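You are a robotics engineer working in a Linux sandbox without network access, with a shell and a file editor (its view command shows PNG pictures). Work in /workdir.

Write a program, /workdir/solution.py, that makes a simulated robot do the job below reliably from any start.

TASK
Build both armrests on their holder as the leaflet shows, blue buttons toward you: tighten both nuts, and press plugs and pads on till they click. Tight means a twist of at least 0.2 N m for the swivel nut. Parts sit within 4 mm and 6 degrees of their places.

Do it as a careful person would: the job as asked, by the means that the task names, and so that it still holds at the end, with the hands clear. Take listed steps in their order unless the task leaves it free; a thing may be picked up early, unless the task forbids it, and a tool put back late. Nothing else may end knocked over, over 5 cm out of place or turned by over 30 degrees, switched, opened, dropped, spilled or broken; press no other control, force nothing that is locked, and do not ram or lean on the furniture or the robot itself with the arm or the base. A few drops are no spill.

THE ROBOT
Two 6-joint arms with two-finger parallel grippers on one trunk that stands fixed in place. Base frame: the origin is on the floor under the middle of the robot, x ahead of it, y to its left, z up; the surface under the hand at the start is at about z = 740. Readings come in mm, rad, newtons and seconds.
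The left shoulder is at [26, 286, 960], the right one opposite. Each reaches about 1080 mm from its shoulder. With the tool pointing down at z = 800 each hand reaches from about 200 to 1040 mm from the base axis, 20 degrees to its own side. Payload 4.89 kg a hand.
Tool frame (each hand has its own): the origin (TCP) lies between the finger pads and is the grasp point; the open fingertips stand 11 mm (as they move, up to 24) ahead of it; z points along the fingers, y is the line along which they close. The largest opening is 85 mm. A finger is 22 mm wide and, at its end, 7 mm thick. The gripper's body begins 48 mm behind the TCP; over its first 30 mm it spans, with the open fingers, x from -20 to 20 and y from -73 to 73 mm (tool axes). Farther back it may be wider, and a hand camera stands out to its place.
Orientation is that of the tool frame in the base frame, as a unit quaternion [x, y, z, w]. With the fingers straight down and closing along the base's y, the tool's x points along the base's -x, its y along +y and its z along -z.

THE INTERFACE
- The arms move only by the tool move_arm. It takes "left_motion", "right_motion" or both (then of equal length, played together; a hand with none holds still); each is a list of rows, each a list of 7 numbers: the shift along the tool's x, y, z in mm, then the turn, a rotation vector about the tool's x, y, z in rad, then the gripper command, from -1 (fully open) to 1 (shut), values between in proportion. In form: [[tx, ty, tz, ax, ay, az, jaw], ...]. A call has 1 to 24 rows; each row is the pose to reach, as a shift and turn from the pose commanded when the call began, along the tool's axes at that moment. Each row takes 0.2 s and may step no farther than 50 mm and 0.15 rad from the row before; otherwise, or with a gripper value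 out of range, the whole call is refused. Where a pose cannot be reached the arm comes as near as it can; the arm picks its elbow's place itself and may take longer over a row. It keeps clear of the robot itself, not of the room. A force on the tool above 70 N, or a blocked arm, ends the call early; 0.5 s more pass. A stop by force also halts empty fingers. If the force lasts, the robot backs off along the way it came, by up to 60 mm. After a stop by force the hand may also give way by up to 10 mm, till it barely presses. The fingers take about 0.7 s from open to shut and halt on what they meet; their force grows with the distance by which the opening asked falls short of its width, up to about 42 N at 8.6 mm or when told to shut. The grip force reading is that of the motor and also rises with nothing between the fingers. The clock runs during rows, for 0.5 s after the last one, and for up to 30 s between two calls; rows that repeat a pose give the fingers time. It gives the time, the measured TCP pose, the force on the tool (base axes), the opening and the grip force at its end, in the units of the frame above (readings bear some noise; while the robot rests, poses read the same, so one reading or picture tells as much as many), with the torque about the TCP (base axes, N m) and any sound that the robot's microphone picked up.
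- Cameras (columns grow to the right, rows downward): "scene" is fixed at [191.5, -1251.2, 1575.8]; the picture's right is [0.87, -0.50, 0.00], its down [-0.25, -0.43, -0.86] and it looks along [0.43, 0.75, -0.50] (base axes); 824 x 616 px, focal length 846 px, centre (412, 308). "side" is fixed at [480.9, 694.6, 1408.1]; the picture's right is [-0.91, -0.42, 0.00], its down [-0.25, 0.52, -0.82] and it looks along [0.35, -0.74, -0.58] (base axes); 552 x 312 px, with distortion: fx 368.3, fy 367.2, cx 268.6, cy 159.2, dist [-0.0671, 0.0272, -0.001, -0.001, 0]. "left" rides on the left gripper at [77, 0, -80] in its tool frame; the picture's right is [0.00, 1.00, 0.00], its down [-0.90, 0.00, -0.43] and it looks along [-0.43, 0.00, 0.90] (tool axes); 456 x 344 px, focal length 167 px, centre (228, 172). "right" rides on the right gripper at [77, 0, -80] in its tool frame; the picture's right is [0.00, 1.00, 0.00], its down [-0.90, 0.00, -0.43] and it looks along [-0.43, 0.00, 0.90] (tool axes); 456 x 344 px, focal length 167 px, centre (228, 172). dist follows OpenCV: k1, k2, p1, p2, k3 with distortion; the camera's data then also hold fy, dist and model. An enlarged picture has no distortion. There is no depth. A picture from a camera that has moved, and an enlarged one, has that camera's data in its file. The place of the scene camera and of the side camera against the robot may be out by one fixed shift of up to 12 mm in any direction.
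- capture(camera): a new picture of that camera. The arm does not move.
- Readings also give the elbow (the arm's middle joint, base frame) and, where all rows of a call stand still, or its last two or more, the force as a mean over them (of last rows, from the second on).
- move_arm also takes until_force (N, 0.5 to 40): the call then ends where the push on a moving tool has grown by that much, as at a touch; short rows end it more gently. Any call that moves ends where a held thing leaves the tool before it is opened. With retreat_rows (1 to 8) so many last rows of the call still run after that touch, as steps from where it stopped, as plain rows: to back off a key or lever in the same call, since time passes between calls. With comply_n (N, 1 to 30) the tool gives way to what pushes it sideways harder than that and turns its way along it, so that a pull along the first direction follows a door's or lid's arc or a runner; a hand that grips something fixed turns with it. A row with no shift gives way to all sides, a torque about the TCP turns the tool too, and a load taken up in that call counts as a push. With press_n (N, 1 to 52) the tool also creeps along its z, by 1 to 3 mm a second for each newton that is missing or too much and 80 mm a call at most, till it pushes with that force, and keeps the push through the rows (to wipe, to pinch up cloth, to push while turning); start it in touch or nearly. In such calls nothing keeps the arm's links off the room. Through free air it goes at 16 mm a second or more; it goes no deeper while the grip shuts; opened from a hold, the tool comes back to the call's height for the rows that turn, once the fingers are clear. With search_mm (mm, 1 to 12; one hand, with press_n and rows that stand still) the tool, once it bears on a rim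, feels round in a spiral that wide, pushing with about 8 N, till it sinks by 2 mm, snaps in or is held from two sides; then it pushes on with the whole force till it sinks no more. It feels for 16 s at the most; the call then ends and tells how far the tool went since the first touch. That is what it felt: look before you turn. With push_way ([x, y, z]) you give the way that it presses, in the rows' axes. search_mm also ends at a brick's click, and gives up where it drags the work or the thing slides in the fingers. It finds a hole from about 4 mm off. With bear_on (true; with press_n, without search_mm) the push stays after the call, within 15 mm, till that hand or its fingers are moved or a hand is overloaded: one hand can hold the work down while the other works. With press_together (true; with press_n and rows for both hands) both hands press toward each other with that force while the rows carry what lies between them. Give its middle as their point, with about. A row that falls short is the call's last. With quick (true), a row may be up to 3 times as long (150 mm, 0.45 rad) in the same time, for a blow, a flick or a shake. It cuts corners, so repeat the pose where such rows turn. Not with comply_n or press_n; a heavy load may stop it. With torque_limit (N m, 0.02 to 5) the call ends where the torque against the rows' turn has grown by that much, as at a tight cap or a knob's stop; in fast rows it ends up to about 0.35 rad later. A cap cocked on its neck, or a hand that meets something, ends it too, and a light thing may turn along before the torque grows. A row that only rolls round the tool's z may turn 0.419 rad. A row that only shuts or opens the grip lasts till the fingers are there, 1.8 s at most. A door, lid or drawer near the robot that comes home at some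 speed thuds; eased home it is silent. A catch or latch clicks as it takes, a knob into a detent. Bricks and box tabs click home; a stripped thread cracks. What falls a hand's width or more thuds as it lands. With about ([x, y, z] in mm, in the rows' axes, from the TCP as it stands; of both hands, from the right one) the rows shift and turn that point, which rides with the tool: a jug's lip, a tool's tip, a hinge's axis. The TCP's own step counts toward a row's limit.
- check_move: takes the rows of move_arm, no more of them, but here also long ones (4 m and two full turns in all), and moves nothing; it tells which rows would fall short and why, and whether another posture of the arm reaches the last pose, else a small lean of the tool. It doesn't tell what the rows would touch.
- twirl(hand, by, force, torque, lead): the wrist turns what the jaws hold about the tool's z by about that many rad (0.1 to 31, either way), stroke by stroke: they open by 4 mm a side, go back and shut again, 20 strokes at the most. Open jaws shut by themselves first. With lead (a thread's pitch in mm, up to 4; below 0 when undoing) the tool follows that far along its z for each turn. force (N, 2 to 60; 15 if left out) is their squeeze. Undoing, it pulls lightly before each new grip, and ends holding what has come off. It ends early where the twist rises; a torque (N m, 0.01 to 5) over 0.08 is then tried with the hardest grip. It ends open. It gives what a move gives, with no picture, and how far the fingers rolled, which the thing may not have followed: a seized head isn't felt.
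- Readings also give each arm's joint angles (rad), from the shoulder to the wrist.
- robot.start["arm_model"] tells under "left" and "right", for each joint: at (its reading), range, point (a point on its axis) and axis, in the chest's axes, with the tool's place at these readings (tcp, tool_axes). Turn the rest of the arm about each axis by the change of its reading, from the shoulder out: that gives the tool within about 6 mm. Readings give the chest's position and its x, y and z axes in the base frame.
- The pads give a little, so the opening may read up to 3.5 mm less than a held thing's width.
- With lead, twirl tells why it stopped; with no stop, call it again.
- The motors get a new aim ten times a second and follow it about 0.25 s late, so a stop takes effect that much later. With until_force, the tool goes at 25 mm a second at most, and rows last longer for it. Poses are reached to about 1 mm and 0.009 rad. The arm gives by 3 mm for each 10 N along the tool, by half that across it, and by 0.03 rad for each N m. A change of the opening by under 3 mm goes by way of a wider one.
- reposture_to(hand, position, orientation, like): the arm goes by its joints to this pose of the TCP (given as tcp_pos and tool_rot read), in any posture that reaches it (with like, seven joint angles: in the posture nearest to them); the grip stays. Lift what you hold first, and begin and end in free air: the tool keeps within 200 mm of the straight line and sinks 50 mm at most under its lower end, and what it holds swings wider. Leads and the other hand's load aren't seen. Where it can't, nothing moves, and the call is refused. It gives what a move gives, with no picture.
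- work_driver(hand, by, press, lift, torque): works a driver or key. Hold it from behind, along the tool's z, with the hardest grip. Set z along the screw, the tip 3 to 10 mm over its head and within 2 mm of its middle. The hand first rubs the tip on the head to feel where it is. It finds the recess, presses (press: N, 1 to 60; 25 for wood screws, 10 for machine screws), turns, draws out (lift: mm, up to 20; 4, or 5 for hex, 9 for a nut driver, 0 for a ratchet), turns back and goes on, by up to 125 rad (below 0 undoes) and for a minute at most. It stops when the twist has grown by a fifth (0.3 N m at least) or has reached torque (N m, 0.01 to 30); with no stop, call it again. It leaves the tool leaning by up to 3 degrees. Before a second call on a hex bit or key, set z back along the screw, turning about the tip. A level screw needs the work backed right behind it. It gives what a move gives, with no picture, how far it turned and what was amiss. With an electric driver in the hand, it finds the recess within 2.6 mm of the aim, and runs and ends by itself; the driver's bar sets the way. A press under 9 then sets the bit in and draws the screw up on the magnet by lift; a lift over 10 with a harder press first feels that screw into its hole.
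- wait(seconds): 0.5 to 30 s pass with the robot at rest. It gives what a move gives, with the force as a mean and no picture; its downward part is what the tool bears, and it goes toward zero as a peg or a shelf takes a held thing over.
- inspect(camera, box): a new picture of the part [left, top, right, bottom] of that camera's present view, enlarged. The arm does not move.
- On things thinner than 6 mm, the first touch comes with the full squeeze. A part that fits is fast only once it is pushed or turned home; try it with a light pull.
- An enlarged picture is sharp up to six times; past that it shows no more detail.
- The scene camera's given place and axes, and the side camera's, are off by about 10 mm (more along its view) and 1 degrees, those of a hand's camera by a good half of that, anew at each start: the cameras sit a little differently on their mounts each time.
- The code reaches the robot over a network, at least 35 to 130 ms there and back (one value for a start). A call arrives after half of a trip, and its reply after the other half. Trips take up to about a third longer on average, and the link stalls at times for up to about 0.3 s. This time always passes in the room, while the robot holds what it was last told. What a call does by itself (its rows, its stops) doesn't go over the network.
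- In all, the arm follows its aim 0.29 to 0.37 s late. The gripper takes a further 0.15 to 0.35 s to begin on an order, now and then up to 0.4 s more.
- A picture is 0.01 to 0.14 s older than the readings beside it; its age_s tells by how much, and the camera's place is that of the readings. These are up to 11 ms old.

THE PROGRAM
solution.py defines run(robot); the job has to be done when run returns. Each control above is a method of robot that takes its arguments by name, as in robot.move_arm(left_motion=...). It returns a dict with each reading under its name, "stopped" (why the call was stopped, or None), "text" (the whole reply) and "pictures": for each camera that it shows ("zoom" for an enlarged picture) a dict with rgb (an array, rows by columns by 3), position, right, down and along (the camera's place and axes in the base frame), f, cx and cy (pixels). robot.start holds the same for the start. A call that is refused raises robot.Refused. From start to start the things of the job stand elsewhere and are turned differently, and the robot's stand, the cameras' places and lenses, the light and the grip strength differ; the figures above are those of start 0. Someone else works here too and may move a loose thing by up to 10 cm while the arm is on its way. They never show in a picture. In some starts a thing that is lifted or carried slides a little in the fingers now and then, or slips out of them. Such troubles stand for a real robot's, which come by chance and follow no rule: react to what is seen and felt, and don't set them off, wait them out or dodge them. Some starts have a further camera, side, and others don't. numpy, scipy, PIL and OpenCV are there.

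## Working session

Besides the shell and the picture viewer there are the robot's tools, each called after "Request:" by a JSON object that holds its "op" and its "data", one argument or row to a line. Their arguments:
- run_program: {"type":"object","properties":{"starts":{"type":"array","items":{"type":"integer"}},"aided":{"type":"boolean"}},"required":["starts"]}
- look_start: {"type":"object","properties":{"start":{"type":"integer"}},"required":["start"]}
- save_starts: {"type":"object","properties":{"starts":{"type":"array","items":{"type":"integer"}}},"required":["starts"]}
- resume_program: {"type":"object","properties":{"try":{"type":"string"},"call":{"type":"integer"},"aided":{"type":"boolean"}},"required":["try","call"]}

Start 0 reads:
t: 0.0
left_tcp_pos: [536.7, 161.7, 1072.1]
left_tool_rot: [0.0, 1.0, 0.0, 0.0]
left_ft_force: [-0.6, 0.4, -0.3]
left_ft_torque: [0.0, 0.03, -0.01]
left_grip_width: 85.5
left_finger_force: 0.0
left_joint angles: [0.246, 0.093, 0.0, 1.655, 1.747, 1.571, 0.246]
left_elbow: [99.2, 405.8, 1381.2]
right_tcp_pos: [539.9, -254.6, 1080.1]
right_tool_rot: [0.001, 1.0, 0.0, 0.0]
right_ft_force: [0.3, 0.4, 0.4]
right_ft_torque: [0.02, 0.01, 0.0]
right_grip_width: 85.0
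right_finger_force: 0.0
right_joint angles: [0.066, 0.007, 0.0, 1.726, 1.731, 1.571, 0.066]
right_elbow: [61.4, -411.6, 1381.5]
chest position: [0.1, 0.2, 959.9]
chest axes: [[1.0, -0.0004, 0.0], [0.0004, 1.0, 0.0], [0.0, 0.0, 1.0]]
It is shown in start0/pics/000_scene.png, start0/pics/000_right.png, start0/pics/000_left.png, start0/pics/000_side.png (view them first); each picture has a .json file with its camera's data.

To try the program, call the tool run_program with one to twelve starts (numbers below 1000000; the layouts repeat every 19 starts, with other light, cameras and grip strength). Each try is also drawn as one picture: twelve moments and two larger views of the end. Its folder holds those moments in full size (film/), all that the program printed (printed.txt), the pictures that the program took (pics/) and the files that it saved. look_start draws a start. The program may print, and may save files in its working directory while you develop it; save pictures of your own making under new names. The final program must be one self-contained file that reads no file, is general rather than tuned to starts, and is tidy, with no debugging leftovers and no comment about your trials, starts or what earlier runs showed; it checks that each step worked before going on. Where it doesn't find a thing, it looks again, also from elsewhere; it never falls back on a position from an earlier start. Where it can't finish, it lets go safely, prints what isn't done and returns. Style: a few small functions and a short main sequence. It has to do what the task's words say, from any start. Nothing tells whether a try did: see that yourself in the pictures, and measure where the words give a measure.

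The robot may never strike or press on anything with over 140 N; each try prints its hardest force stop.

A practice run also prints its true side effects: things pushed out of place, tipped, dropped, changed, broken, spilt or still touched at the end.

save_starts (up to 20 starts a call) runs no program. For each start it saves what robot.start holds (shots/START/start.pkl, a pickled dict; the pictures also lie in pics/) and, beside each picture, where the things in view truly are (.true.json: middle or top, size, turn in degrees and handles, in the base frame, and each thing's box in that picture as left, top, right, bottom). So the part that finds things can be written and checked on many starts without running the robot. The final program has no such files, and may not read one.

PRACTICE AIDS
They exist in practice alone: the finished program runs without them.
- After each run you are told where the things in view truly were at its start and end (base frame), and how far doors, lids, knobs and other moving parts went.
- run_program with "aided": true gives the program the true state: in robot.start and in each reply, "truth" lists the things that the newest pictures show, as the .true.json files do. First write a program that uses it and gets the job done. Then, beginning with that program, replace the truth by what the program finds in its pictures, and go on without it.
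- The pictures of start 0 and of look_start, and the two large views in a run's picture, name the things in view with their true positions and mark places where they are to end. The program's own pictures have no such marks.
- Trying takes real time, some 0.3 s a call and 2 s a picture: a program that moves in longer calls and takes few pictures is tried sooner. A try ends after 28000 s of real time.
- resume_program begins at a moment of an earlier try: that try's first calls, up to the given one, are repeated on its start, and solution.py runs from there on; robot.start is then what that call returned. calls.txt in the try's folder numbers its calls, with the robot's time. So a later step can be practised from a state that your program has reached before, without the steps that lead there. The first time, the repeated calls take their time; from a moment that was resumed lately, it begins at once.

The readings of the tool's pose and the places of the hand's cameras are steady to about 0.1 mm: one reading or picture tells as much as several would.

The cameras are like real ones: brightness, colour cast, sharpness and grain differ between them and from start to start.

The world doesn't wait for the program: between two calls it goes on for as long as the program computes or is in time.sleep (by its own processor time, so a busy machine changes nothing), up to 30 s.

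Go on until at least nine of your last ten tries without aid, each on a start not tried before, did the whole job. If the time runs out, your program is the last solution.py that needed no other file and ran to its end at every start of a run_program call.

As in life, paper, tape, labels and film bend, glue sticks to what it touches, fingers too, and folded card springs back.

```bash
cd /workdir; ls -laR . | head -60; cat start0/pics/*.json; nproc; free -g
```

```text
.:
total 16
drwxr-xr-x  4 agent agent 4096 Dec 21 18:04 .
drwxr-xr-x 22 root  root  4096 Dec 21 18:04 ..
drwxr-xr-x  2 agent agent 4096 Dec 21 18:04 pics
drwxr-xr-x  3 agent agent 4096 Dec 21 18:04 start0

./pics:
total 8
drwxr-xr-x 2 agent agent 4096 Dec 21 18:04 .
drwxr-xr-x 4 agent agent 4096 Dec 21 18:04 ..

./start0:
total 12
drwxr-xr-x 3 agent agent 4096 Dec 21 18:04 .
drwxr-xr-x 4 agent agent 4096 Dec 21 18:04 ..
drwxr-xr-x 2 agent agent 4096 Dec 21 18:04 pics

./start0/pics:
total 1288
drwxr-xr-x 2 agent agent   4096 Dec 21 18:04 .
drwxr-xr-x 3 agent agent   4096 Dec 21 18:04 ..
-rw-r--r-- 1 agent agent    192 Jan  1  1970 000_left.json
-rw-r--r-- 1 agent agent 208837 Jan  1  1970 000_left.png
-rw-r--r-- 1 agent agent    193 Jan  1  1970 000_right.json
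-rw-r--r-- 1 agent agent 212522 Jan  1  1970 000_right.png
-rw-r--r-- 1 agent agent    195 Jan  1  1970 000_scene.json
-rw-r--r-- 1 agent agent 623559 Jan  1  1970 000_scene.png
-rw-r--r-- 1 agent agent    274 Jan  1  1970 000_side.json
-rw-r--r-- 1 agent agent 241740 Jan  1  1970 000_side.png
{"position": [460.0, 161.5, 1152.3], "right": [0.0015, 1.0, 0.0001], "down": [0.9019, -0.0014, 0.432], "along": [0.432, -0.0006, -0.9019], "f": 167.1, "cx": 228.0, "cy": 172.0, "age_s": 0.041}{"position": [462.6, -254.4, 1158.8], "right": [0.0017, 1.0, 0.0007], "down": [0.9019, -0.0018, 0.432], "along": [0.432, -0.0001, -0.9019], "f": 167.1, "cx": 228.0, "cy": 172.0, "age_s": 0.022}{"position": [191.5, -1251.2, 1575.8], "right": [0.8655, -0.501, 0.0], "down": [-0.2518, -0.435, -0.8645], "along": [0.4331, 0.7482, -0.5026], "f": 846.2, "cx": 412.0, "cy": 308.0, "age_s": 0.07}{"position": [480.9, 694.6, 1408.1], "right": [-0.9052, -0.425, 0.0], "down": [-0.2456, 0.5231, -0.8161], "along": [0.3468, -0.7388, -0.5779], "f": 368.3, "cx": 268.6, "cy": 159.2, "fy": 367.2, "dist": [-0.0671, 0.0272, -0.001, -0.001, 0], "model": "radial", "age_s": 0.061}2
               total        used        free      shared  buff/cache   available
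Mem:               3           0           3           0           0           3
Swap:              0           0           0
```

View /workdir/start0/pics/000_scene.png

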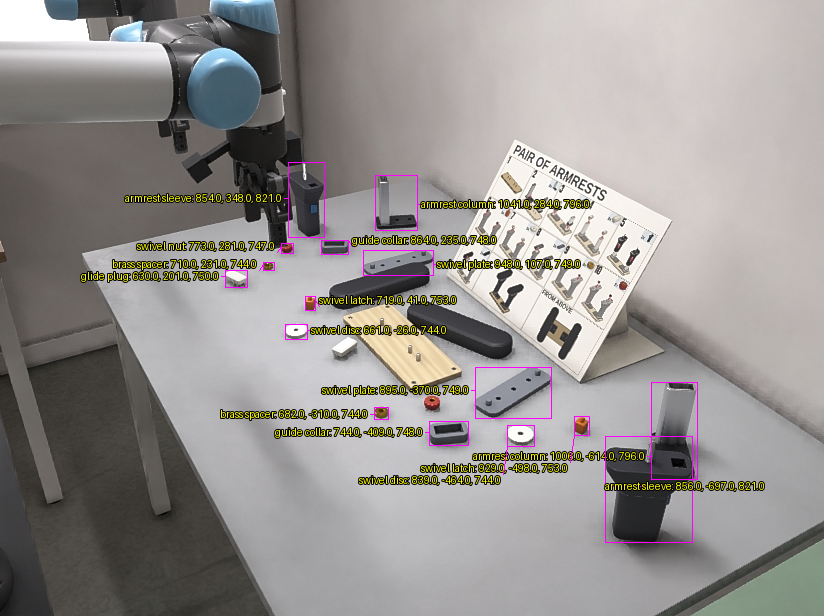

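View /workdir/start0/pics/000_right.png

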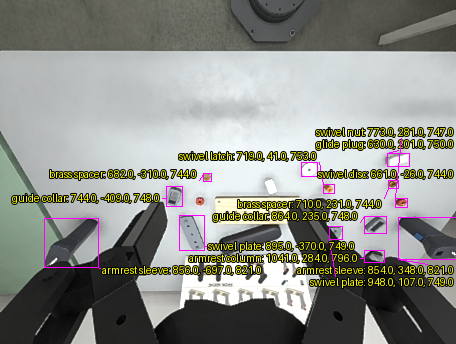

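View /workdir/start0/pics/000_left.png

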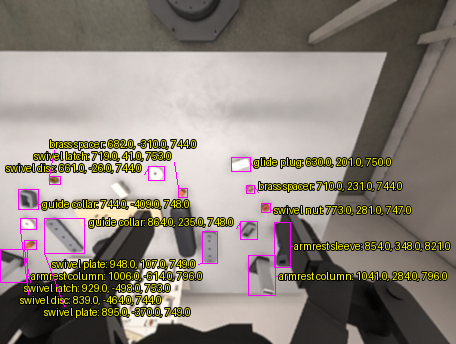

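View /workdir/start0/pics/000_side.png

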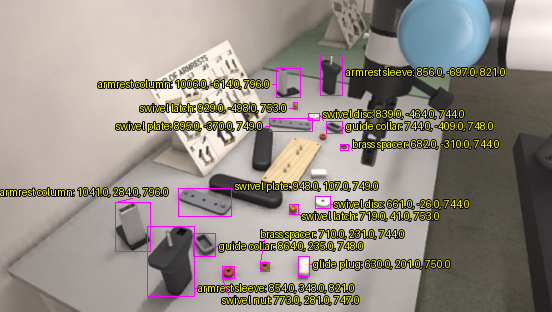

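Request:
{"op": "save_starts", "data": {
  "starts": [0,1,2,3,4,5,6,7,8,9,10,11,12,13,14,15,16,17,18]
}}

```text
shots/0: start.pkl, pics/000_scene.true.json, pics/000_right.true.json, pics/000_left.true.json, pics/000_side.true.json
shots/1: start.pkl, pics/000_scene.true.json, pics/000_right.true.json, pics/000_left.true.json, pics/000_side.true.json
shots/2: start.pkl, pics/000_scene.true.json, pics/000_right.true.json, pics/000_left.true.json, pics/000_side.true.json
shots/3: start.pkl, pics/000_scene.true.json, pics/000_right.true.json, pics/000_left.true.json, pics/000_side.true.json
shots/4: start.pkl, pics/000_scene.true.json, pics/000_right.true.json, pics/000_left.true.json, pics/000_side.true.json
shots/5: start.pkl, pics/000_scene.true.json, pics/000_right.true.json, pics/000_left.true.json, pics/000_side.true.json
shots/6: start.pkl, pics/000_scene.true.json, pics/000_right.true.json, pics/000_left.true.json, pics/000_side.true.json
shots/7: start.pkl, pics/000_scene.true.json, pics/000_right.true.json, pics/000_left.true.json, pics/000_side.true.json
shots/8: start.pkl, pics/000_scene.true.json, pics/000_right.true.json, pics/000_left.true.json, pics/000_side.true.json
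shots/9: start.pkl, pics/000_scene.true.json, pics/000_right.true.json, pics/000_left.true.json, pics/000_side.true.json
shots/10: start.pkl, pics/000_scene.true.json, pics/000_right.true.json, pics/000_left.true.json, pics/000_side.true.json
shots/11: start.pkl, pics/000_scene.true.json, pics/000_right.true.json, pics/000_left.true.json, pics/000_side.true.json
shots/12: start.pkl, pics/000_scene.true.json, pics/000_right.true.json, pics/000_left.true.json, pics/000_side.true.json
shots/13: start.pkl, pics/000_scene.true.json, pics/000_right.true.json, pics/000_left.true.json, pics/000_side.true.json
shots/14: start.pkl, pics/000_scene.true.json, pics/000_right.true.json, pics/000_left.true.json, pics/000_side.true.json
shots/15: start.pkl, pics/000_scene.true.json, pics/000_right.true.json, pics/000_left.true.json, pics/000_side.true.json
shots/16: start.pkl, pics/000_scene.true.json, pics/000_right.true.json, pics/000_left.true.json, pics/000_side.true.json
shots/17: start.pkl, pics/000_scene.true.json, pics/000_right.true.json, pics/000_left.true.json, pics/000_side.true.json
shots/18: start.pkl, pics/000_scene.true.json, pics/000_right.true.json, pics/000_left.true.json, pics/000_side.true.json
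```

```bash
cd /workdir; cat shots/0/pics/000_scene.true.json; echo; ls shots/*/pics | head -30; python3 -c "
import pickle
s=pickle.load(open('shots/0/start.pkl','rb'))
for k,v in s.items():
    if k!='pictures': print(k,':',v)
print({k:[ (a,type(b)) for a,b in v.items()] for k,v in s['pictures'].items()})
"; python3 --version; pip list 2>/dev/null
```

```text
{"time_s": 0.0, "things": [{"name": "armrest column", "centre": [1041.0, 284.0, 796.0], "size": [91.0, 50.0, 112.0], "yaw": 158.0, "tilt": 0, "foot_top_z": [740.0, 852.0], "box": [375, 175, 417, 230]}, {"name": "guide collar", "centre": [864.0, 235.0, 748.0], "size": [34.0, 58.0, 16.0], "yaw": 62.0, "tilt": 0, "foot_top_z": [740.0, 756.0], "box": [321, 240, 348, 254]}, {"name": "armrest sleeve", "centre": [854.0, 348.0, 821.0], "size": [46.0, 104.0, 162.0], "yaw": 2.0, "tilt": 0, "foot_top_z": [740.0, 902.0], "box": [288, 162, 324, 237]}, {"name": "swivel latch", "centre": [719.0, 41.0, 753.0], "size": [16.0, 16.0, 27.0], "yaw": 51.0, "tilt": 0, "foot_top_z": [740.0, 767.0], "box": [305, 296, 315, 310]}, {"name": "swivel disc", "centre": [661.0, -26.0, 744.0], "size": [40.0, 40.0, 8.0], "yaw": 126.0, "tilt": 0, "foot_top_z": [740.0, 748.0], "box": [285, 324, 307, 339]}, {"name": "swivel plate", "centre": [948.0, 107.0, 749.0], "size": [48.0, 150.0, 19.0], "yaw": -91.0, "tilt": 0, "foot_top_z": [740.0, 759.0], "box": [363, 250, 433, 275]}, {"name": "brass spacer", "centre": [710.0, 231.0, 744.0], "size": [22.0, 22.0, 8.0], "yaw": -167.0, "tilt": 0, "foot_top_z": [740.0, 748.0], "box": [263, 262, 274, 270]}, {"name": "armrest column", "centre": [1006.0, -614.0, 796.0], "size": [91.0, 50.0, 112.0], "yaw": 54.0, "tilt": 0, "foot_top_z": [740.0, 852.0], "box": [651, 382, 697, 479]}, {"name": "guide collar", "centre":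 [744.0, -409.0, 748.0], "size": [34.0, 58.0, 16.0], "yaw": 68.0, "tilt": 0, "foot_top_z": [740.0, 756.0], "box": [429, 421, 468, 445]}, {"name": "armrest sleeve", "centre": [856.0, -697.0, 821.0], "size": [46.0, 104.0, 162.0], "yaw": 54.0, "tilt": 0, "foot_top_z": [740.0, 902.0], "box": [605, 436, 692, 542]}, {"name": "swivel latch", "centre": [929.0, -498.0, 753.0], "size": [16.0, 16.0, 27.0], "yaw": 110.0, "tilt": 0, "foot_top_z": [740.0, 767.0], "box": [574, 416, 589, 435]}, {"name": "swivel disc", "centre": [839.0, -464.0, 744.0], "size": [40.0, 40.0, 8.0], "yaw": -144.0, "tilt": 0, "foot_top_z": [740.0, 748.0], "box": [507, 425, 534, 446]}, {"name": "swivel plate", "centre": [895.0, -370.0, 749.0], "size": [48.0, 150.0, 19.0], "yaw": 103.0, "tilt": 0, "foot_top_z": [740.0, 759.0], "box": [475, 367, 551, 418]}, {"name": "brass spacer", "centre": [682.0, -310.0, 744.0], "size": [22.0, 22.0, 8.0], "yaw": 3.0, "tilt": 0, "foot_top_z": [740.0, 748.0], "box": [374, 407, 388, 419]}, {"name": "glide plug", "centre": [630.0, 201.0, 750.0], "size": [23.0, 45.0, 21.0], "yaw": -161.0, "tilt": 0, "foot_top_z": [740.0, 761.0], "box": [225, 270, 247, 287]}, {"name": "swivel nut", "centre": [773.0, 281.0, 747.0], "size": [26.0, 26.0, 14.0], "yaw": -164.0, "tilt": 0, "foot_top_z": [740.0, 754.0], "box": [281, 243, 293, 253]}]}
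shots/0/pics:
000_left.json
000_left.png
000_left.true.json
000_right.json
000_right.png
000_right.true.json
000_scene.json
000_scene.png
000_scene.true.json
000_side.json
000_side.png
000_side.true.json

shots/1/pics:
000_left.json
000_left.png
000_left.true.json
000_right.json
000_right.png
000_right.true.json
000_scene.json
000_scene.png
000_scene.true.json
000_side.json
000_side.png
000_side.true.json

shots/10/pics:
000_left.json
stopped : None
text : t: 0.0
left_tcp_pos: [536.7, 161.7, 1072.1]
left_tool_rot: [0.0, 1.0, 0.0, 0.0]
left_ft_force: [-0.6, 0.4, -0.3]
left_ft_torque: [0.0, 0.03, -0.01]
left_grip_width: 85.5
left_finger_force: 0.0
left_joint angles: [0.246, 0.093, 0.0, 1.655, 1.747, 1.571, 0.246]
left_elbow: [99.2, 405.8, 1381.2]
right_tcp_pos: [539.9, -254.6, 1080.1]
right_tool_rot: [0.001, 1.0, 0.0, 0.0]
right_ft_force: [0.3, 0.4, 0.4]
right_ft_torque: [0.02, 0.01, 0.0]
right_grip_width: 85.0
right_finger_force: 0.0
right_joint angles: [0.066, 0.007, 0.0, 1.726, 1.731, 1.571, 0.066]
right_elbow: [61.4, -411.6, 1381.5]
chest position: [0.1, 0.2, 959.9]
chest axes: [[1.0, -0.0004, 0.0], [0.0004, 1.0, 0.0], [0.0, 0.0, 1.0]]
t : 0.0
left_tcp_pos : [536.7, 161.7, 1072.1]
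left_tool_rot : [0.0, 1.0, 0.0, 0.0]
left_ft_force : [-0.6, 0.4, -0.3]
left_ft_torque : [0.0, 0.03, -0.01]
left_grip_width : 85.5
left_finger_force : 0.0
left_joint angles : [0.246, 0.093, 0.0, 1.655, 1.747, 1.571, 0.246]
left_elbow : [99.2, 405.8, 1381.2]
right_tcp_pos : [539.9, -254.6, 1080.1]
right_tool_rot : [0.001, 1.0, 0.0, 0.0]
right_ft_force : [0.3, 0.4, 0.4]
right_ft_torque : [0.02, 0.01, 0.0]
right_grip_width : 85.0
right_finger_force : 0.0
right_joint angles : [0.066, 0.007, 0.0, 1.726, 1.731, 1.571, 0.066]
right_elbow : [61.4, -411.6, 1381.5]
chest position : [0.1, 0.2, 959.9]
chest axes : [[1.0, -0.0004, 0.0], [0.0004, 1.0, 0.0], [0.0, 0.0, 1.0]]
arm_model : {'left': {'at': [0.24627, 0.09233, 0.0, 1.65492, 1.74777, 1.57045, 0.24609], 'range': [[-2.96706, 2.96706], [-1.65806, 1.95477], [0.0, 0.0], [0.03491, 2.86234], [-1.15192, 4.76475], [-2.96706, 2.96706], [-3.05433, 3.05433]], 'point': [[60.0, 420.0, 0.0], [26.4, 286.2, 0.0], [26.4, 286.2, 0.0], [96.3, 403.6, 423.2], [470.6, 309.6, 354.3], [439.6, 186.4, 354.3], [536.6, 162.0, 254.4]], 'axis': [[0.0, 0.0, -1.0], [0.2438, 0.9698, 0.0], [0.0, 0.0, 0.0], [0.2438, 0.9698, 0.0], [-0.2438, -0.9698, 0.0], [0.9698, -0.2438, 0.0003], [-0.0003, 0.0004, 1.0]], 'slides': [False, False, False, False, False, False, False], 'tcp': [536.7, 161.9, 112.3], 'tool_axes': [[-1.0, 0.0002, -0.0003], [0.0002, 1.0, -0.0004], [0.0003, -0.0004, -1.0]]}, 'right': {'at': [0.06545, 0.00628, 0.0, 1.72543, 1.73172, 1.5708, 0.06597], 'range': [[-2.96706, 2.96706], [-1.65806, 1.95477], [0.0, 0.0], [0.03491, 2.86234], [-1.15192, 4.76475], [-2.96706, 2.96706], [-3.05433, 3.05433]], 'point': [[60.0, -420.0, 0.0], [51.0, -282.3, 0.0], [51.0, -282.3, 0.0], [62.2, -412.8, 425.0], [448.3, -387.5, 362.2], [440.0, -260.8, 362.2], [539.8, -254.3, 262.2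]], 'axis': [[0.0, 0.0, 1.0], [-0.0654, 0.9979, 0.0], [0.0, 0.0, 0.0], [-0.0654, 0.9979, 0.0], [0.0654, -0.9979, 0.0], [-0.9979, -0.0654, 0.0001], [-0.0001, 0.0, -1.0]], 'slides': [False, False, False, False, False, False, False], 'tcp': [539.8, -254.3, 120.1], 'tool_axes': [[-1.0, 0.0005, 0.0001], [0.0005, 1.0, 0.0], [-0.0001, 0.0, -1.0]]}}
{'scene': [('position', <class 'numpy.ndarray'>), ('right', <class 'numpy.ndarray'>), ('down', <class 'numpy.ndarray'>), ('along', <class 'numpy.ndarray'>), ('f', <class 'float'>), ('cx', <class 'float'>), ('cy', <class 'float'>), ('age_s', <class 'float'>), ('rgb', <class 'numpy.ndarray'>)], 'right': [('position', <class 'numpy.ndarray'>), ('right', <class 'numpy.ndarray'>), ('down', <class 'numpy.ndarray'>), ('along', <class 'numpy.ndarray'>), ('f', <class 'float'>), ('cx', <class 'float'>), ('cy', <class 'float'>), ('age_s', <class 'float'>), ('rgb', <class 'numpy.ndarray'>)], 'left': [('position', <class 'numpy.ndarray'>), ('right', <class 'numpy.ndarray'>), ('down', <class 'numpy.ndarray'>), ('along', <class 'numpy.ndarray'>), ('f', <class 'float'>), ('cx', <class 'float'>), ('cy', <class 'float'>), ('age_s', <class 'float'>), ('rgb', <class 'numpy.ndarray'>)], 'side': [('position', <class 'numpy.ndarray'>), ('right', <class 'numpy.ndarray'>), ('down', <class 'numpy.ndarray'>), ('along', <class 'numpy.ndarray'>), ('f', <class 'float'>), ('cx', <class 'float'>), ('cy', <class 'float'>), ('fy', <class 'float'>), ('dist', <class 'numpy.ndarray'>), ('model', <class 'str'>), ('age_s', <class 'float'>), ('rgb', <class 'numpy.ndarray'>)]}
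Python 3.13.15
```

```bash
cd /workdir; cat > solution.py <<'EOF'
import numpy as np
def run(robot):
    robot.inspect(camera="scene", box=[440,130,680,390])
    robot.inspect(camera="scene", box=[470,140,600,240])
    robot.inspect(camera="scene", box=[560,180,680,310])
    robot.inspect(camera="scene", box=[450,190,590,310])
    robot.inspect(camera="scene", box=[470,260,620,380])
    robot.inspect(camera="scene", box=[590,370,730,550])
    robot.inspect(camera="scene", box=[460,350,600,460])
    robot.inspect(camera="scene", box=[320,290,480,450])
    robot.inspect(camera="scene", box=[270,150,430,270])
EOF
python3 -c "
import numpy, scipy, cv2, PIL; print(numpy.__version__, scipy.__version__, cv2.__version__, PIL.__version__)
import importlib
for m in ['matplotlib','sklearn','torch','skimage','numba']:
    try: importlib.import_module(m); print(m,'ok')
    except Exception as e: print(m,'no')
"; which gcc g++
```

```text
2.3.5 1.16.1 4.12.0 12.3.0
matplotlib no
sklearn no
torch no
skimage no
numba nowhich: no gcc in (/usr/local/sbin:/usr/local/bin:/usr/sbin:/usr/bin:/sbin:/bin)
which: no g++ in (/usr/local/sbin:/usr/local/bin:/usr/sbin:/usr/bin:/sbin:/bin)
```

Request:
{"op": "run_program", "data": {
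  "starts": [0],
  "aided": true
}}

```text
start 0: the program ran to its end; ended at 1 s after 9 calls; force stops 0; side effects: none; picture: runs/002_start0/film.png
truly, at the start (base frame, mm): armrest column middle [1041.0, 284.0, 796.0], turned 158.0 degrees; guide collar middle [864.0, 235.0, 748.0], turned 62.0 degrees; armrest sleeve middle [854.0, 348.0, 821.0], turned 2.0 degrees; swivel latch middle [719.0, 41.0, 753.0], turned 51.0 degrees; swivel disc middle [661.0, -26.0, 744.0], turned 126.0 degrees; swivel plate middle [948.0, 107.0, 749.0], turned -91.0 degrees; brass spacer middle [710.0, 231.0, 744.0], turned -167.0 degrees; armrest column middle [1006.0, -614.0, 796.0], turned 54.0 degrees; guide collar middle [744.0, -409.0, 748.0], turned 68.0 degrees; armrest sleeve middle [856.0, -697.0, 821.0], turned 54.0 degrees; swivel latch middle [929.0, -498.0, 753.0], turned 110.0 degrees; swivel disc middle [839.0, -464.0, 744.0], turned -144.0 degrees; swivel plate middle [895.0, -370.0, 749.0], turned 103.0 degrees; brass spacer middle [682.0, -310.0, 744.0], turned 3.0 degrees; glide plug middle [630.0, 201.0, 750.0], turned -161.0 degrees; swivel nut middle [773.0, 281.0, 747.0], turned -164.0 degrees
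truly, at the end (base frame, mm): armrest column middle [1041.0, 284.0, 796.0], turned 158.0 degrees; guide collar middle [864.0, 235.0, 748.0], turned 62.0 degrees; armrest sleeve middle [854.0, 348.0, 821.0], turned 2.0 degrees; swivel latch middle [719.0, 41.0, 753.0], turned 51.0 degrees; swivel disc middle [661.0, -26.0, 744.0], turned 126.0 degrees; swivel plate middle [948.0, 107.0, 749.0], turned -91.0 degrees; brass spacer middle [710.0, 231.0, 744.0], turned -167.0 degrees; armrest column middle [1006.0, -614.0, 796.0], turned 54.0 degrees; guide collar middle [744.0, -409.0, 748.0], turned 68.0 degrees; armrest sleeve middle [856.0, -697.0, 821.0], turned 54.0 degrees; swivel latch middle [929.0, -498.0, 753.0], turned 110.0 degrees; swivel disc middle [839.0, -464.0, 744.0], turned -144.0 degrees; swivel plate middle [895.0, -370.0, 749.0], turned 103.0 degrees; brass spacer middle [682.0, -310.0, 744.0], turned 3.0 degrees; glide plug middle [630.0, 201.0, 750.0], turned -161.0 degrees; swivel nut middle [773.0, 281.0, 747.0], turned -164.0 degrees
```

```bash
cd /workdir; ls -R runs/002_start0; cat runs/002_start0/calls.txt; cat runs/002_start0/pics/001*.json; python3 -c "
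from PIL import Image;import glob
for f in sorted(glob.glob('runs/002_start0/pics/*.png')): print(f, Image.open(f).size)"
```

```text
runs/002_start0:
calls.txt
film
film.png
pics
printed.txt
solution.py

runs/002_start0/film:
00_0s.png
01_0s.png
02_0s.png
03_0s.png
04_0s.png
05_0s.png
06_1s.png
07_1s.png
08_1s.png
09_1s.png
10_1s.png
11_1s.png

runs/002_start0/pics:
000_left.json
000_left.png
000_right.json
000_right.png
000_scene.json
000_scene.png
000_side.json
000_side.png
001_zoom.json
001_zoom.png
002_zoom.json
002_zoom.png
003_zoom.json
003_zoom.png
004_zoom.json
004_zoom.png
005_zoom.json
005_zoom.png
006_zoom.json
006_zoom.png
007_zoom.json
007_zoom.png
008_zoom.json
008_zoom.png
009_zoom.json
009_zoom.png
1 0.1 s inspect
2 0.2 s inspect
3 0.4 s inspect
4 0.5 s inspect
5 0.6 s inspect
6 0.7 s inspect
7 0.8 s inspect
8 0.9 s inspect
9 1.1 s inspect
{"position": [191.5, -1251.2, 1575.8], "right": [0.8655, -0.501, 0.0], "down": [-0.2518, -0.435, -0.8645], "along": [0.4331, 0.7482, -0.5026], "f": 2004.9, "cx": 61.4, "cy": 421.7, "age_s": 0.076}runs/002_start0/pics/000_left.png (456, 344)
runs/002_start0/pics/000_right.png (456, 344)
runs/002_start0/pics/000_scene.png (824, 616)
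runs/002_start0/pics/000_side.png (552, 312)
runs/002_start0/pics/001_zoom.png (824, 616)
runs/002_start0/pics/002_zoom.png (824, 616)
runs/002_start0/pics/003_zoom.png (824, 616)
runs/002_start0/pics/004_zoom.png (824, 616)
runs/002_start0/pics/005_zoom.png (824, 616)
runs/002_start0/pics/006_zoom.png (824, 616)
runs/002_start0/pics/007_zoom.png (824, 616)
runs/002_start0/pics/008_zoom.png (824, 616)
runs/002_start0/pics/009_zoom.png (824, 616)
```

View /workdir/runs/002_start0/pics/001_zoom.png

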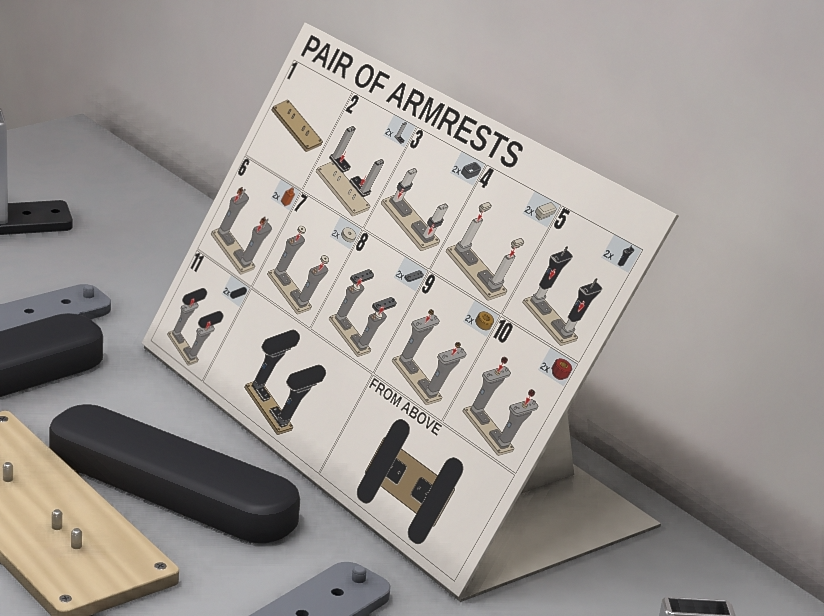

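View /workdir/runs/002_start0/pics/002_zoom.png

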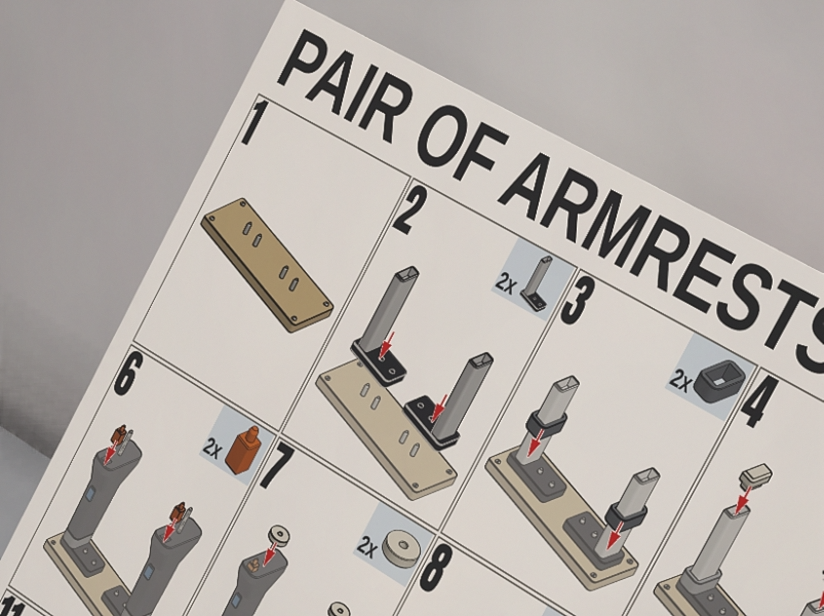

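View /workdir/runs/002_start0/pics/006_zoom.png

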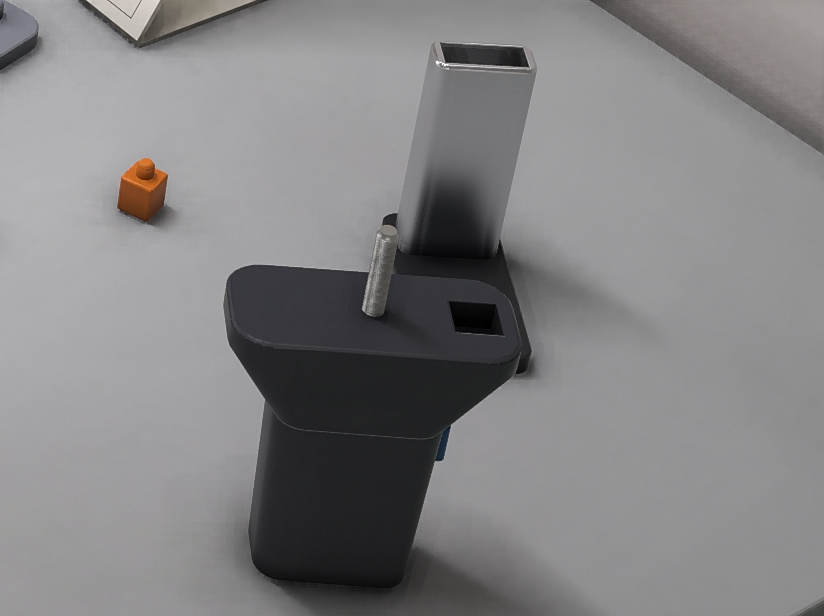

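View /workdir/runs/002_start0/pics/007_zoom.png

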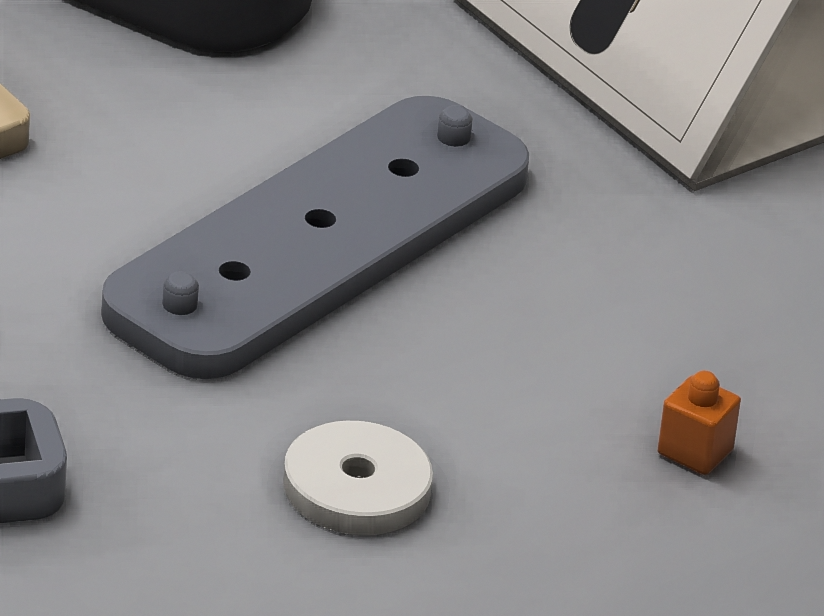

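View /workdir/runs/002_start0/pics/008_zoom.png

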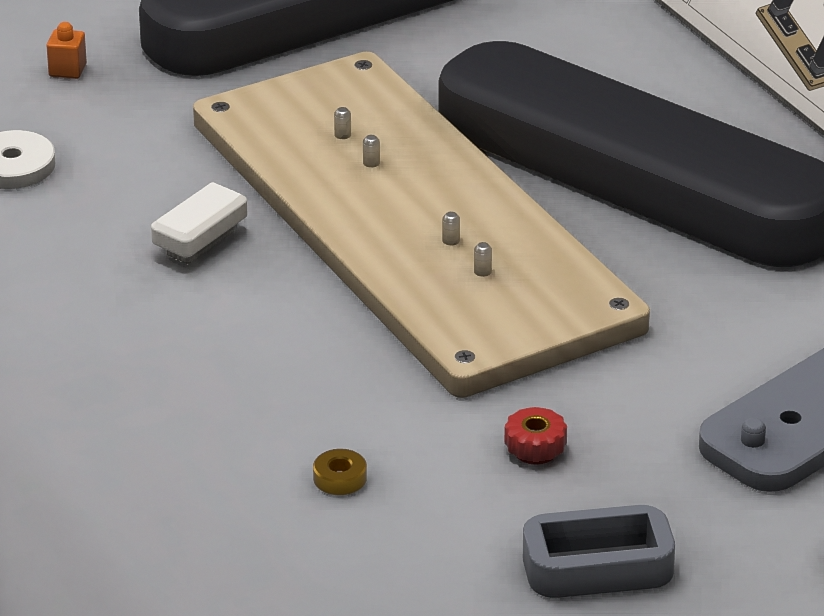

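View /workdir/runs/002_start0/pics/009_zoom.png

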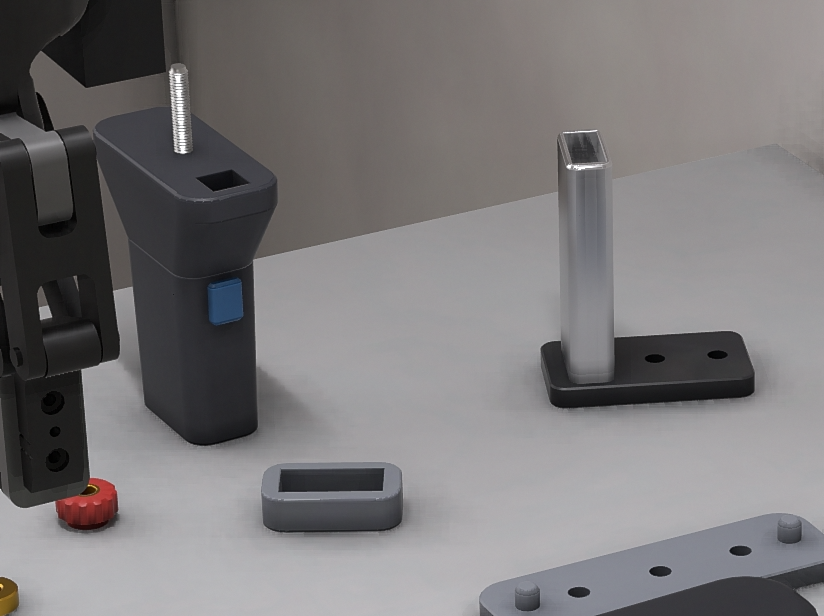

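View /workdir/runs/002_start0/pics/003_zoom.png

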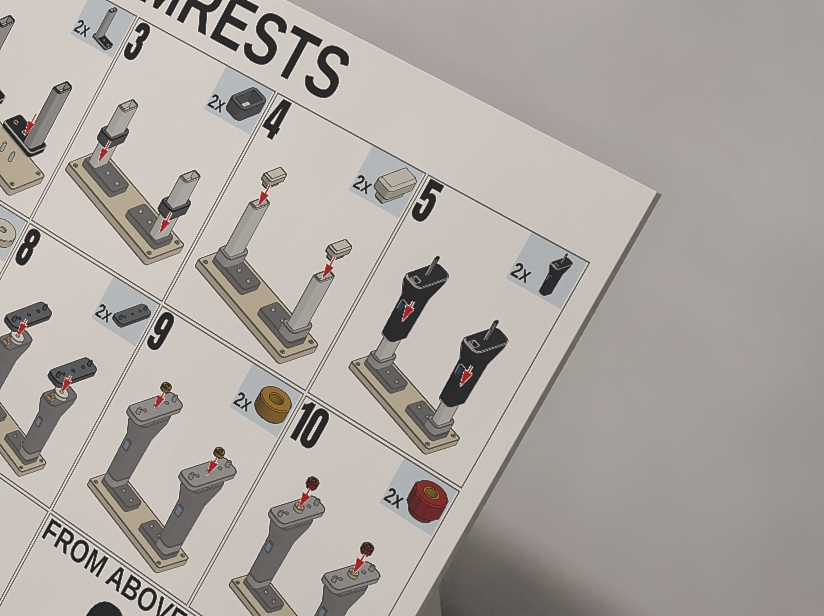

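View /workdir/runs/002_start0/pics/004_zoom.png

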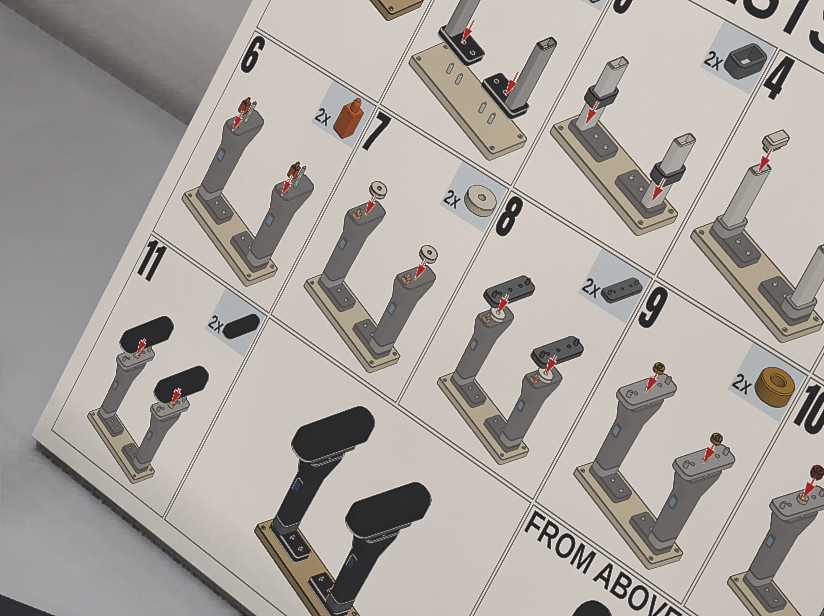

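View /workdir/runs/002_start0/pics/005_zoom.png

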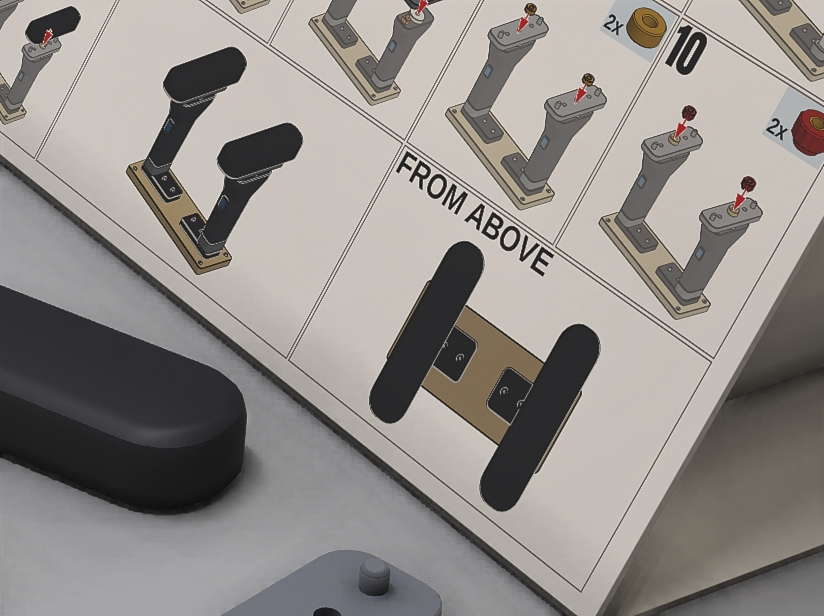

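```bash
cd /workdir; python3 -c "
from PIL import Image
W,H=412,308
im=Image.new('RGB',(W*4,H*5))
for i in range(19):
    im.paste(Image.open(f'shots/{i}/pics/000_scene.png').resize((W,H)),((i%4)*W,(i//4)*H))
im.save('pics/all_scene.png')
"
python3 - <<'EOF'
import json,glob,pickle
for i in range(19):
    T={}
    for f in glob.glob(f'/workdir/shots/{i}/pics/*.true.json'):
        for t in json.load(open(f))['things']:
            T[(t['name'],tuple(t['centre']))]=t
    s=pickle.load(open(f'/workdir/shots/{i}/start.pkl','rb'))
    print(i,len(T),list(s['pictures']), s['chest position'], s['pictures']['scene']['position'], s['pictures']['scene']['f'], s['pictures']['scene']['rgb'].shape, s['pictures']['left']['f'], s['pictures']['left']['rgb'].shape)
    if i<3:
        for k in sorted(T): print('   ',k,T[k]['size'],T[k]['yaw'],T[k]['foot_top_z'], {a:b for a,b in T[k].items() if a not in ('name','centre','size','yaw','foot_top_z','box','tilt')})
EOF
```

```text
0 16 ['scene', 'right', 'left', 'side'] [0.1, 0.2, 959.9] [  191.5 -1251.2  1575.8] 846.2 (616, 824, 3) 167.1 (344, 456, 3)
    ('armrest column', (1006.0, -614.0, 796.0)) [91.0, 50.0, 112.0] 54.0 [740.0, 852.0] {}
    ('armrest column', (1041.0, 284.0, 796.0)) [91.0, 50.0, 112.0] 158.0 [740.0, 852.0] {}
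    ('armrest sleeve', (854.0, 348.0, 821.0)) [46.0, 104.0, 162.0] 2.0 [740.0, 902.0] {}
    ('armrest sleeve', (856.0, -697.0, 821.0)) [46.0, 104.0, 162.0] 54.0 [740.0, 902.0] {}
    ('brass spacer', (682.0, -310.0, 744.0)) [22.0, 22.0, 8.0] 3.0 [740.0, 748.0] {}
    ('brass spacer', (710.0, 231.0, 744.0)) [22.0, 22.0, 8.0] -167.0 [740.0, 748.0] {}
    ('glide plug', (630.0, 201.0, 750.0)) [23.0, 45.0, 21.0] -161.0 [740.0, 761.0] {}
    ('guide collar', (744.0, -409.0, 748.0)) [34.0, 58.0, 16.0] 68.0 [740.0, 756.0] {}
    ('guide collar', (864.0, 235.0, 748.0)) [34.0, 58.0, 16.0] 62.0 [740.0, 756.0] {}
    ('swivel disc', (661.0, -26.0, 744.0)) [40.0, 40.0, 8.0] 126.0 [740.0, 748.0] {}
    ('swivel disc', (839.0, -464.0, 744.0)) [40.0, 40.0, 8.0] -144.0 [740.0, 748.0] {}
    ('swivel latch', (719.0, 41.0, 753.0)) [16.0, 16.0, 27.0] 51.0 [740.0, 767.0] {}
    ('swivel latch', (929.0, -498.0, 753.0)) [16.0, 16.0, 27.0] 110.0 [740.0, 767.0] {}
    ('swivel nut', (773.0, 281.0, 747.0)) [26.0, 26.0, 14.0] -164.0 [740.0, 754.0] {}
    ('swivel plate', (895.0, -370.0, 749.0)) [48.0, 150.0, 19.0] 103.0 [740.0, 759.0] {}
    ('swivel plate', (948.0, 107.0, 749.0)) [48.0, 150.0, 19.0] -91.0 [740.0, 759.0] {}
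1 16 ['scene', 'right', 'left', 'side'] [0.0, -0.1, 960.0] [ 829.5  830.3 1442.3] 675.4 (616, 824, 3) 167.1 (344, 456, 3)
    ('armrest column', (939.0, -45.0, 796.0)) [91.0, 50.0, 112.0] -73.0 [740.0, 852.0] {}
    ('armrest column', (1027.0, 386.0, 796.0)) [91.0, 50.0, 112.0] -153.0 [740.0, 852.0] {}
    ('armrest sleeve', (852.0, 440.0, 821.0)) [46.0, 104.0, 162.0] -114.0 [740.0, 902.0] {}
    ('armrest sleeve', (957.0, -419.0, 821.0)) [46.0, 104.0, 162.0] 53.0 [740.0, 902.0] {}
    ('brass spacer', (596.0, 319.0, 744.0)) [22.0, 22.0, 8.0] -69.0 [740.0, 748.0] {}
    ('brass spacer', (675.0, -222.0, 744.0)) [22.0, 22.0, 8.0] 114.0 [740.0, 748.0] {}
    ('glide plug', (632.0, -17.0, 750.0)) [23.0, 45.0, 21.0] 109.0 [740.0, 761.0] {}
    ('guide collar', (562.0, 174.0, 748.0)) [34.0, 58.0, 16.0] 72.0 [740.0, 756.0] {}
    ('guide collar', (616.0, -328.0, 748.0)) [34.0, 58.0, 16.0] 17.0 [740.0, 756.0] {}
    ('swivel disc', (657.0, 398.0, 744.0)) [40.0, 40.0, 8.0] -33.0 [740.0, 748.0] {}
    ('swivel disc', (838.0, -394.0, 744.0)) [40.0, 40.0, 8.0] 65.0 [740.0, 748.0] {}
    ('swivel latch', (712.0, -3.0, 753.0)) [16.0, 16.0, 27.0] -62.0 [740.0, 767.0] {}
    ('swivel latch', (830.0, -497.0, 753.0)) [16.0, 16.0, 27.0] 135.0 [740.0, 767.0] {}
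    ('swivel nut', (920.0, 342.0, 747.0)) [26.0, 26.0, 14.0] 22.0 [740.0, 754.0] {}
    ('swivel plate', (793.0, 285.0, 749.0)) [48.0, 150.0, 19.0] -97.0 [740.0, 759.0] {}
    ('swivel plate', (942.0, -290.0, 749.0)) [48.0, 150.0, 19.0] -68.0 [740.0, 759.0] {}
2 16 ['scene', 'right', 'left', 'side'] [-0.2, 0.1, 960.0] [ 865.   596.1 1578. ] 618.5 (616, 824, 3) 167.1 (344, 456, 3)
    ('armrest column', (545.0, 158.0, 796.0)) [91.0, 50.0, 112.0] -8.0 [740.0, 852.0] {}
    ('armrest column', (1008.0, -478.0, 796.0)) [91.0, 50.0, 112.0] -104.0 [740.0, 852.0] {}
    ('armrest sleeve', (648.0, -628.0, 821.0)) [46.0, 104.0, 162.0] 21.0 [740.0, 902.0] {}
    ('armrest sleeve', (975.0, 290.0, 821.0)) [46.0, 104.0, 162.0] -12.0 [740.0, 902.0] {}
    ('brass spacer', (647.0, -387.0, 744.0)) [22.0, 22.0, 8.0] -138.0 [740.0, 748.0] {}
    ('brass spacer', (864.0, 276.0, 744.0)) [22.0, 22.0, 8.0] -71.0 [740.0, 748.0] {}
    ('glide plug', (789.0, 109.0, 750.0)) [23.0, 45.0, 21.0] 47.0 [740.0, 761.0] {}
    ('guide collar', (644.0, -231.0, 748.0)) [34.0, 58.0, 16.0] -96.0 [740.0, 756.0] {}
    ('guide collar', (663.0, 1.0, 748.0)) [34.0, 58.0, 16.0] 114.0 [740.0, 756.0] {}
    ('swivel disc', (604.0, -491.0, 744.0)) [40.0, 40.0, 8.0] -51.0 [740.0, 748.0] {}
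    ('swivel disc', (896.0, 188.0, 744.0)) [40.0, 40.0, 8.0] -142.0 [740.0, 748.0] {}
    ('swivel latch', (567.0, -402.0, 753.0)) [16.0, 16.0, 27.0] -27.0 [740.0, 767.0] {}
    ('swivel latch', (746.0, 275.0, 753.0)) [16.0, 16.0, 27.0] 81.0 [740.0, 767.0] {}
    ('swivel nut', (517.0, 248.0, 747.0)) [26.0, 26.0, 14.0] -133.0 [740.0, 754.0] {}
    ('swivel plate', (846.0, -444.0, 749.0)) [48.0, 150.0, 19.0] -85.0 [740.0, 759.0] {}
    ('swivel plate', (1027.0, 101.0, 749.0)) [48.0, 150.0, 19.0] -98.0 [740.0, 759.0] {}
3 16 ['scene', 'right', 'left', 'side'] [0.1, -0.0, 959.9] [ 533.4  873.6 1444.3] 650.7 (616, 824, 3) 167.1 (344, 456, 3)
4 16 ['scene', 'right', 'left', 'side'] [0.1, -0.0, 960.0] [ 611.   577.8 1722.9] 577.3 (616, 824, 3) 167.1 (344, 456, 3)
5 16 ['scene', 'right', 'left', 'side'] [0.0, -0.0, 959.9] [ 435.2 -955.4 1395.3] 704.5 (616, 824, 3) 167.1 (344, 456, 3)
6 16 ['scene', 'right', 'left', 'side'] [0.1, 0.2, 959.9] [ 976.1 -665.5 1633.8] 559.9 (616, 824, 3) 167.1 (344, 456, 3)
7 16 ['scene', 'right', 'left', 'side'] [-0.1, 0.1, 960.0] [ 972.9 1080.  1737.2] 776.5 (616, 824, 3) 167.1 (344, 456, 3)
8 16 ['scene', 'right', 'left', 'side'] [0.0, 0.1, 959.9] [1039.9 -614.9 1626.2] 659.5 (616, 824, 3) 167.1 (344, 456, 3)
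9 16 ['scene', 'right', 'left', 'side'] [-0.1, 0.0, 960.0] [ 855.1 -890.4 1551. ] 537.1 (616, 824, 3) 167.1 (344, 456, 3)
10 16 ['scene', 'right', 'left', 'side'] [0.1, 0.0, 960.0] [ 324.5 -679.3 1420.4] 713.4 (616, 824, 3) 167.1 (344, 456, 3)
11 16 ['scene', 'right', 'left', 'side'] [0.0, 0.2, 960.0] [  419.  -1136.   1650.4] 833.8 (616, 824, 3) 167.1 (344, 456, 3)
12 16 ['scene', 'right', 'left', 'side'] [0.1, 0.1, 959.9] [ 385.1 -736.2 1993.2] 707.0 (616, 824, 3) 167.1 (344, 456, 3)
13 16 ['scene', 'right', 'left', 'side'] [-0.1, -0.2, 960.0] [1040.7 -670.5 1550.2] 586.4 (616, 824, 3) 167.1 (344, 456, 3)
14 16 ['scene', 'right', 'left', 'side'] [-0.1, -0.2, 960.0] [ 446.3 -714.6 1574.1] 652.3 (616, 824, 3) 167.1 (344, 456, 3)
15 16 ['scene', 'right', 'left', 'side'] [-0.1, 0.0, 960.0] [ 554.6 -854.9 1438.9] 657.4 (616, 824, 3) 167.1 (344, 456, 3)
16 16 ['scene', 'right', 'left', 'side'] [0.1, 0.0, 960.0] [ 191.1 -695.6 1429.4] 716.0 (616, 824, 3) 167.1 (344, 456, 3)
17 16 ['scene', 'right', 'left', 'side'] [-0.3, -0.1, 960.0] [ 908.7 -903.1 1441.9] 668.7 (616, 824, 3) 167.1 (344, 456, 3)
18 16 ['scene', 'right', 'left', 'side'] [-0.1, 0.1, 960.0] [ 347.4 -872.8 1966.2] 770.3 (616, 824, 3) 167.1 (344, 456, 3)
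```

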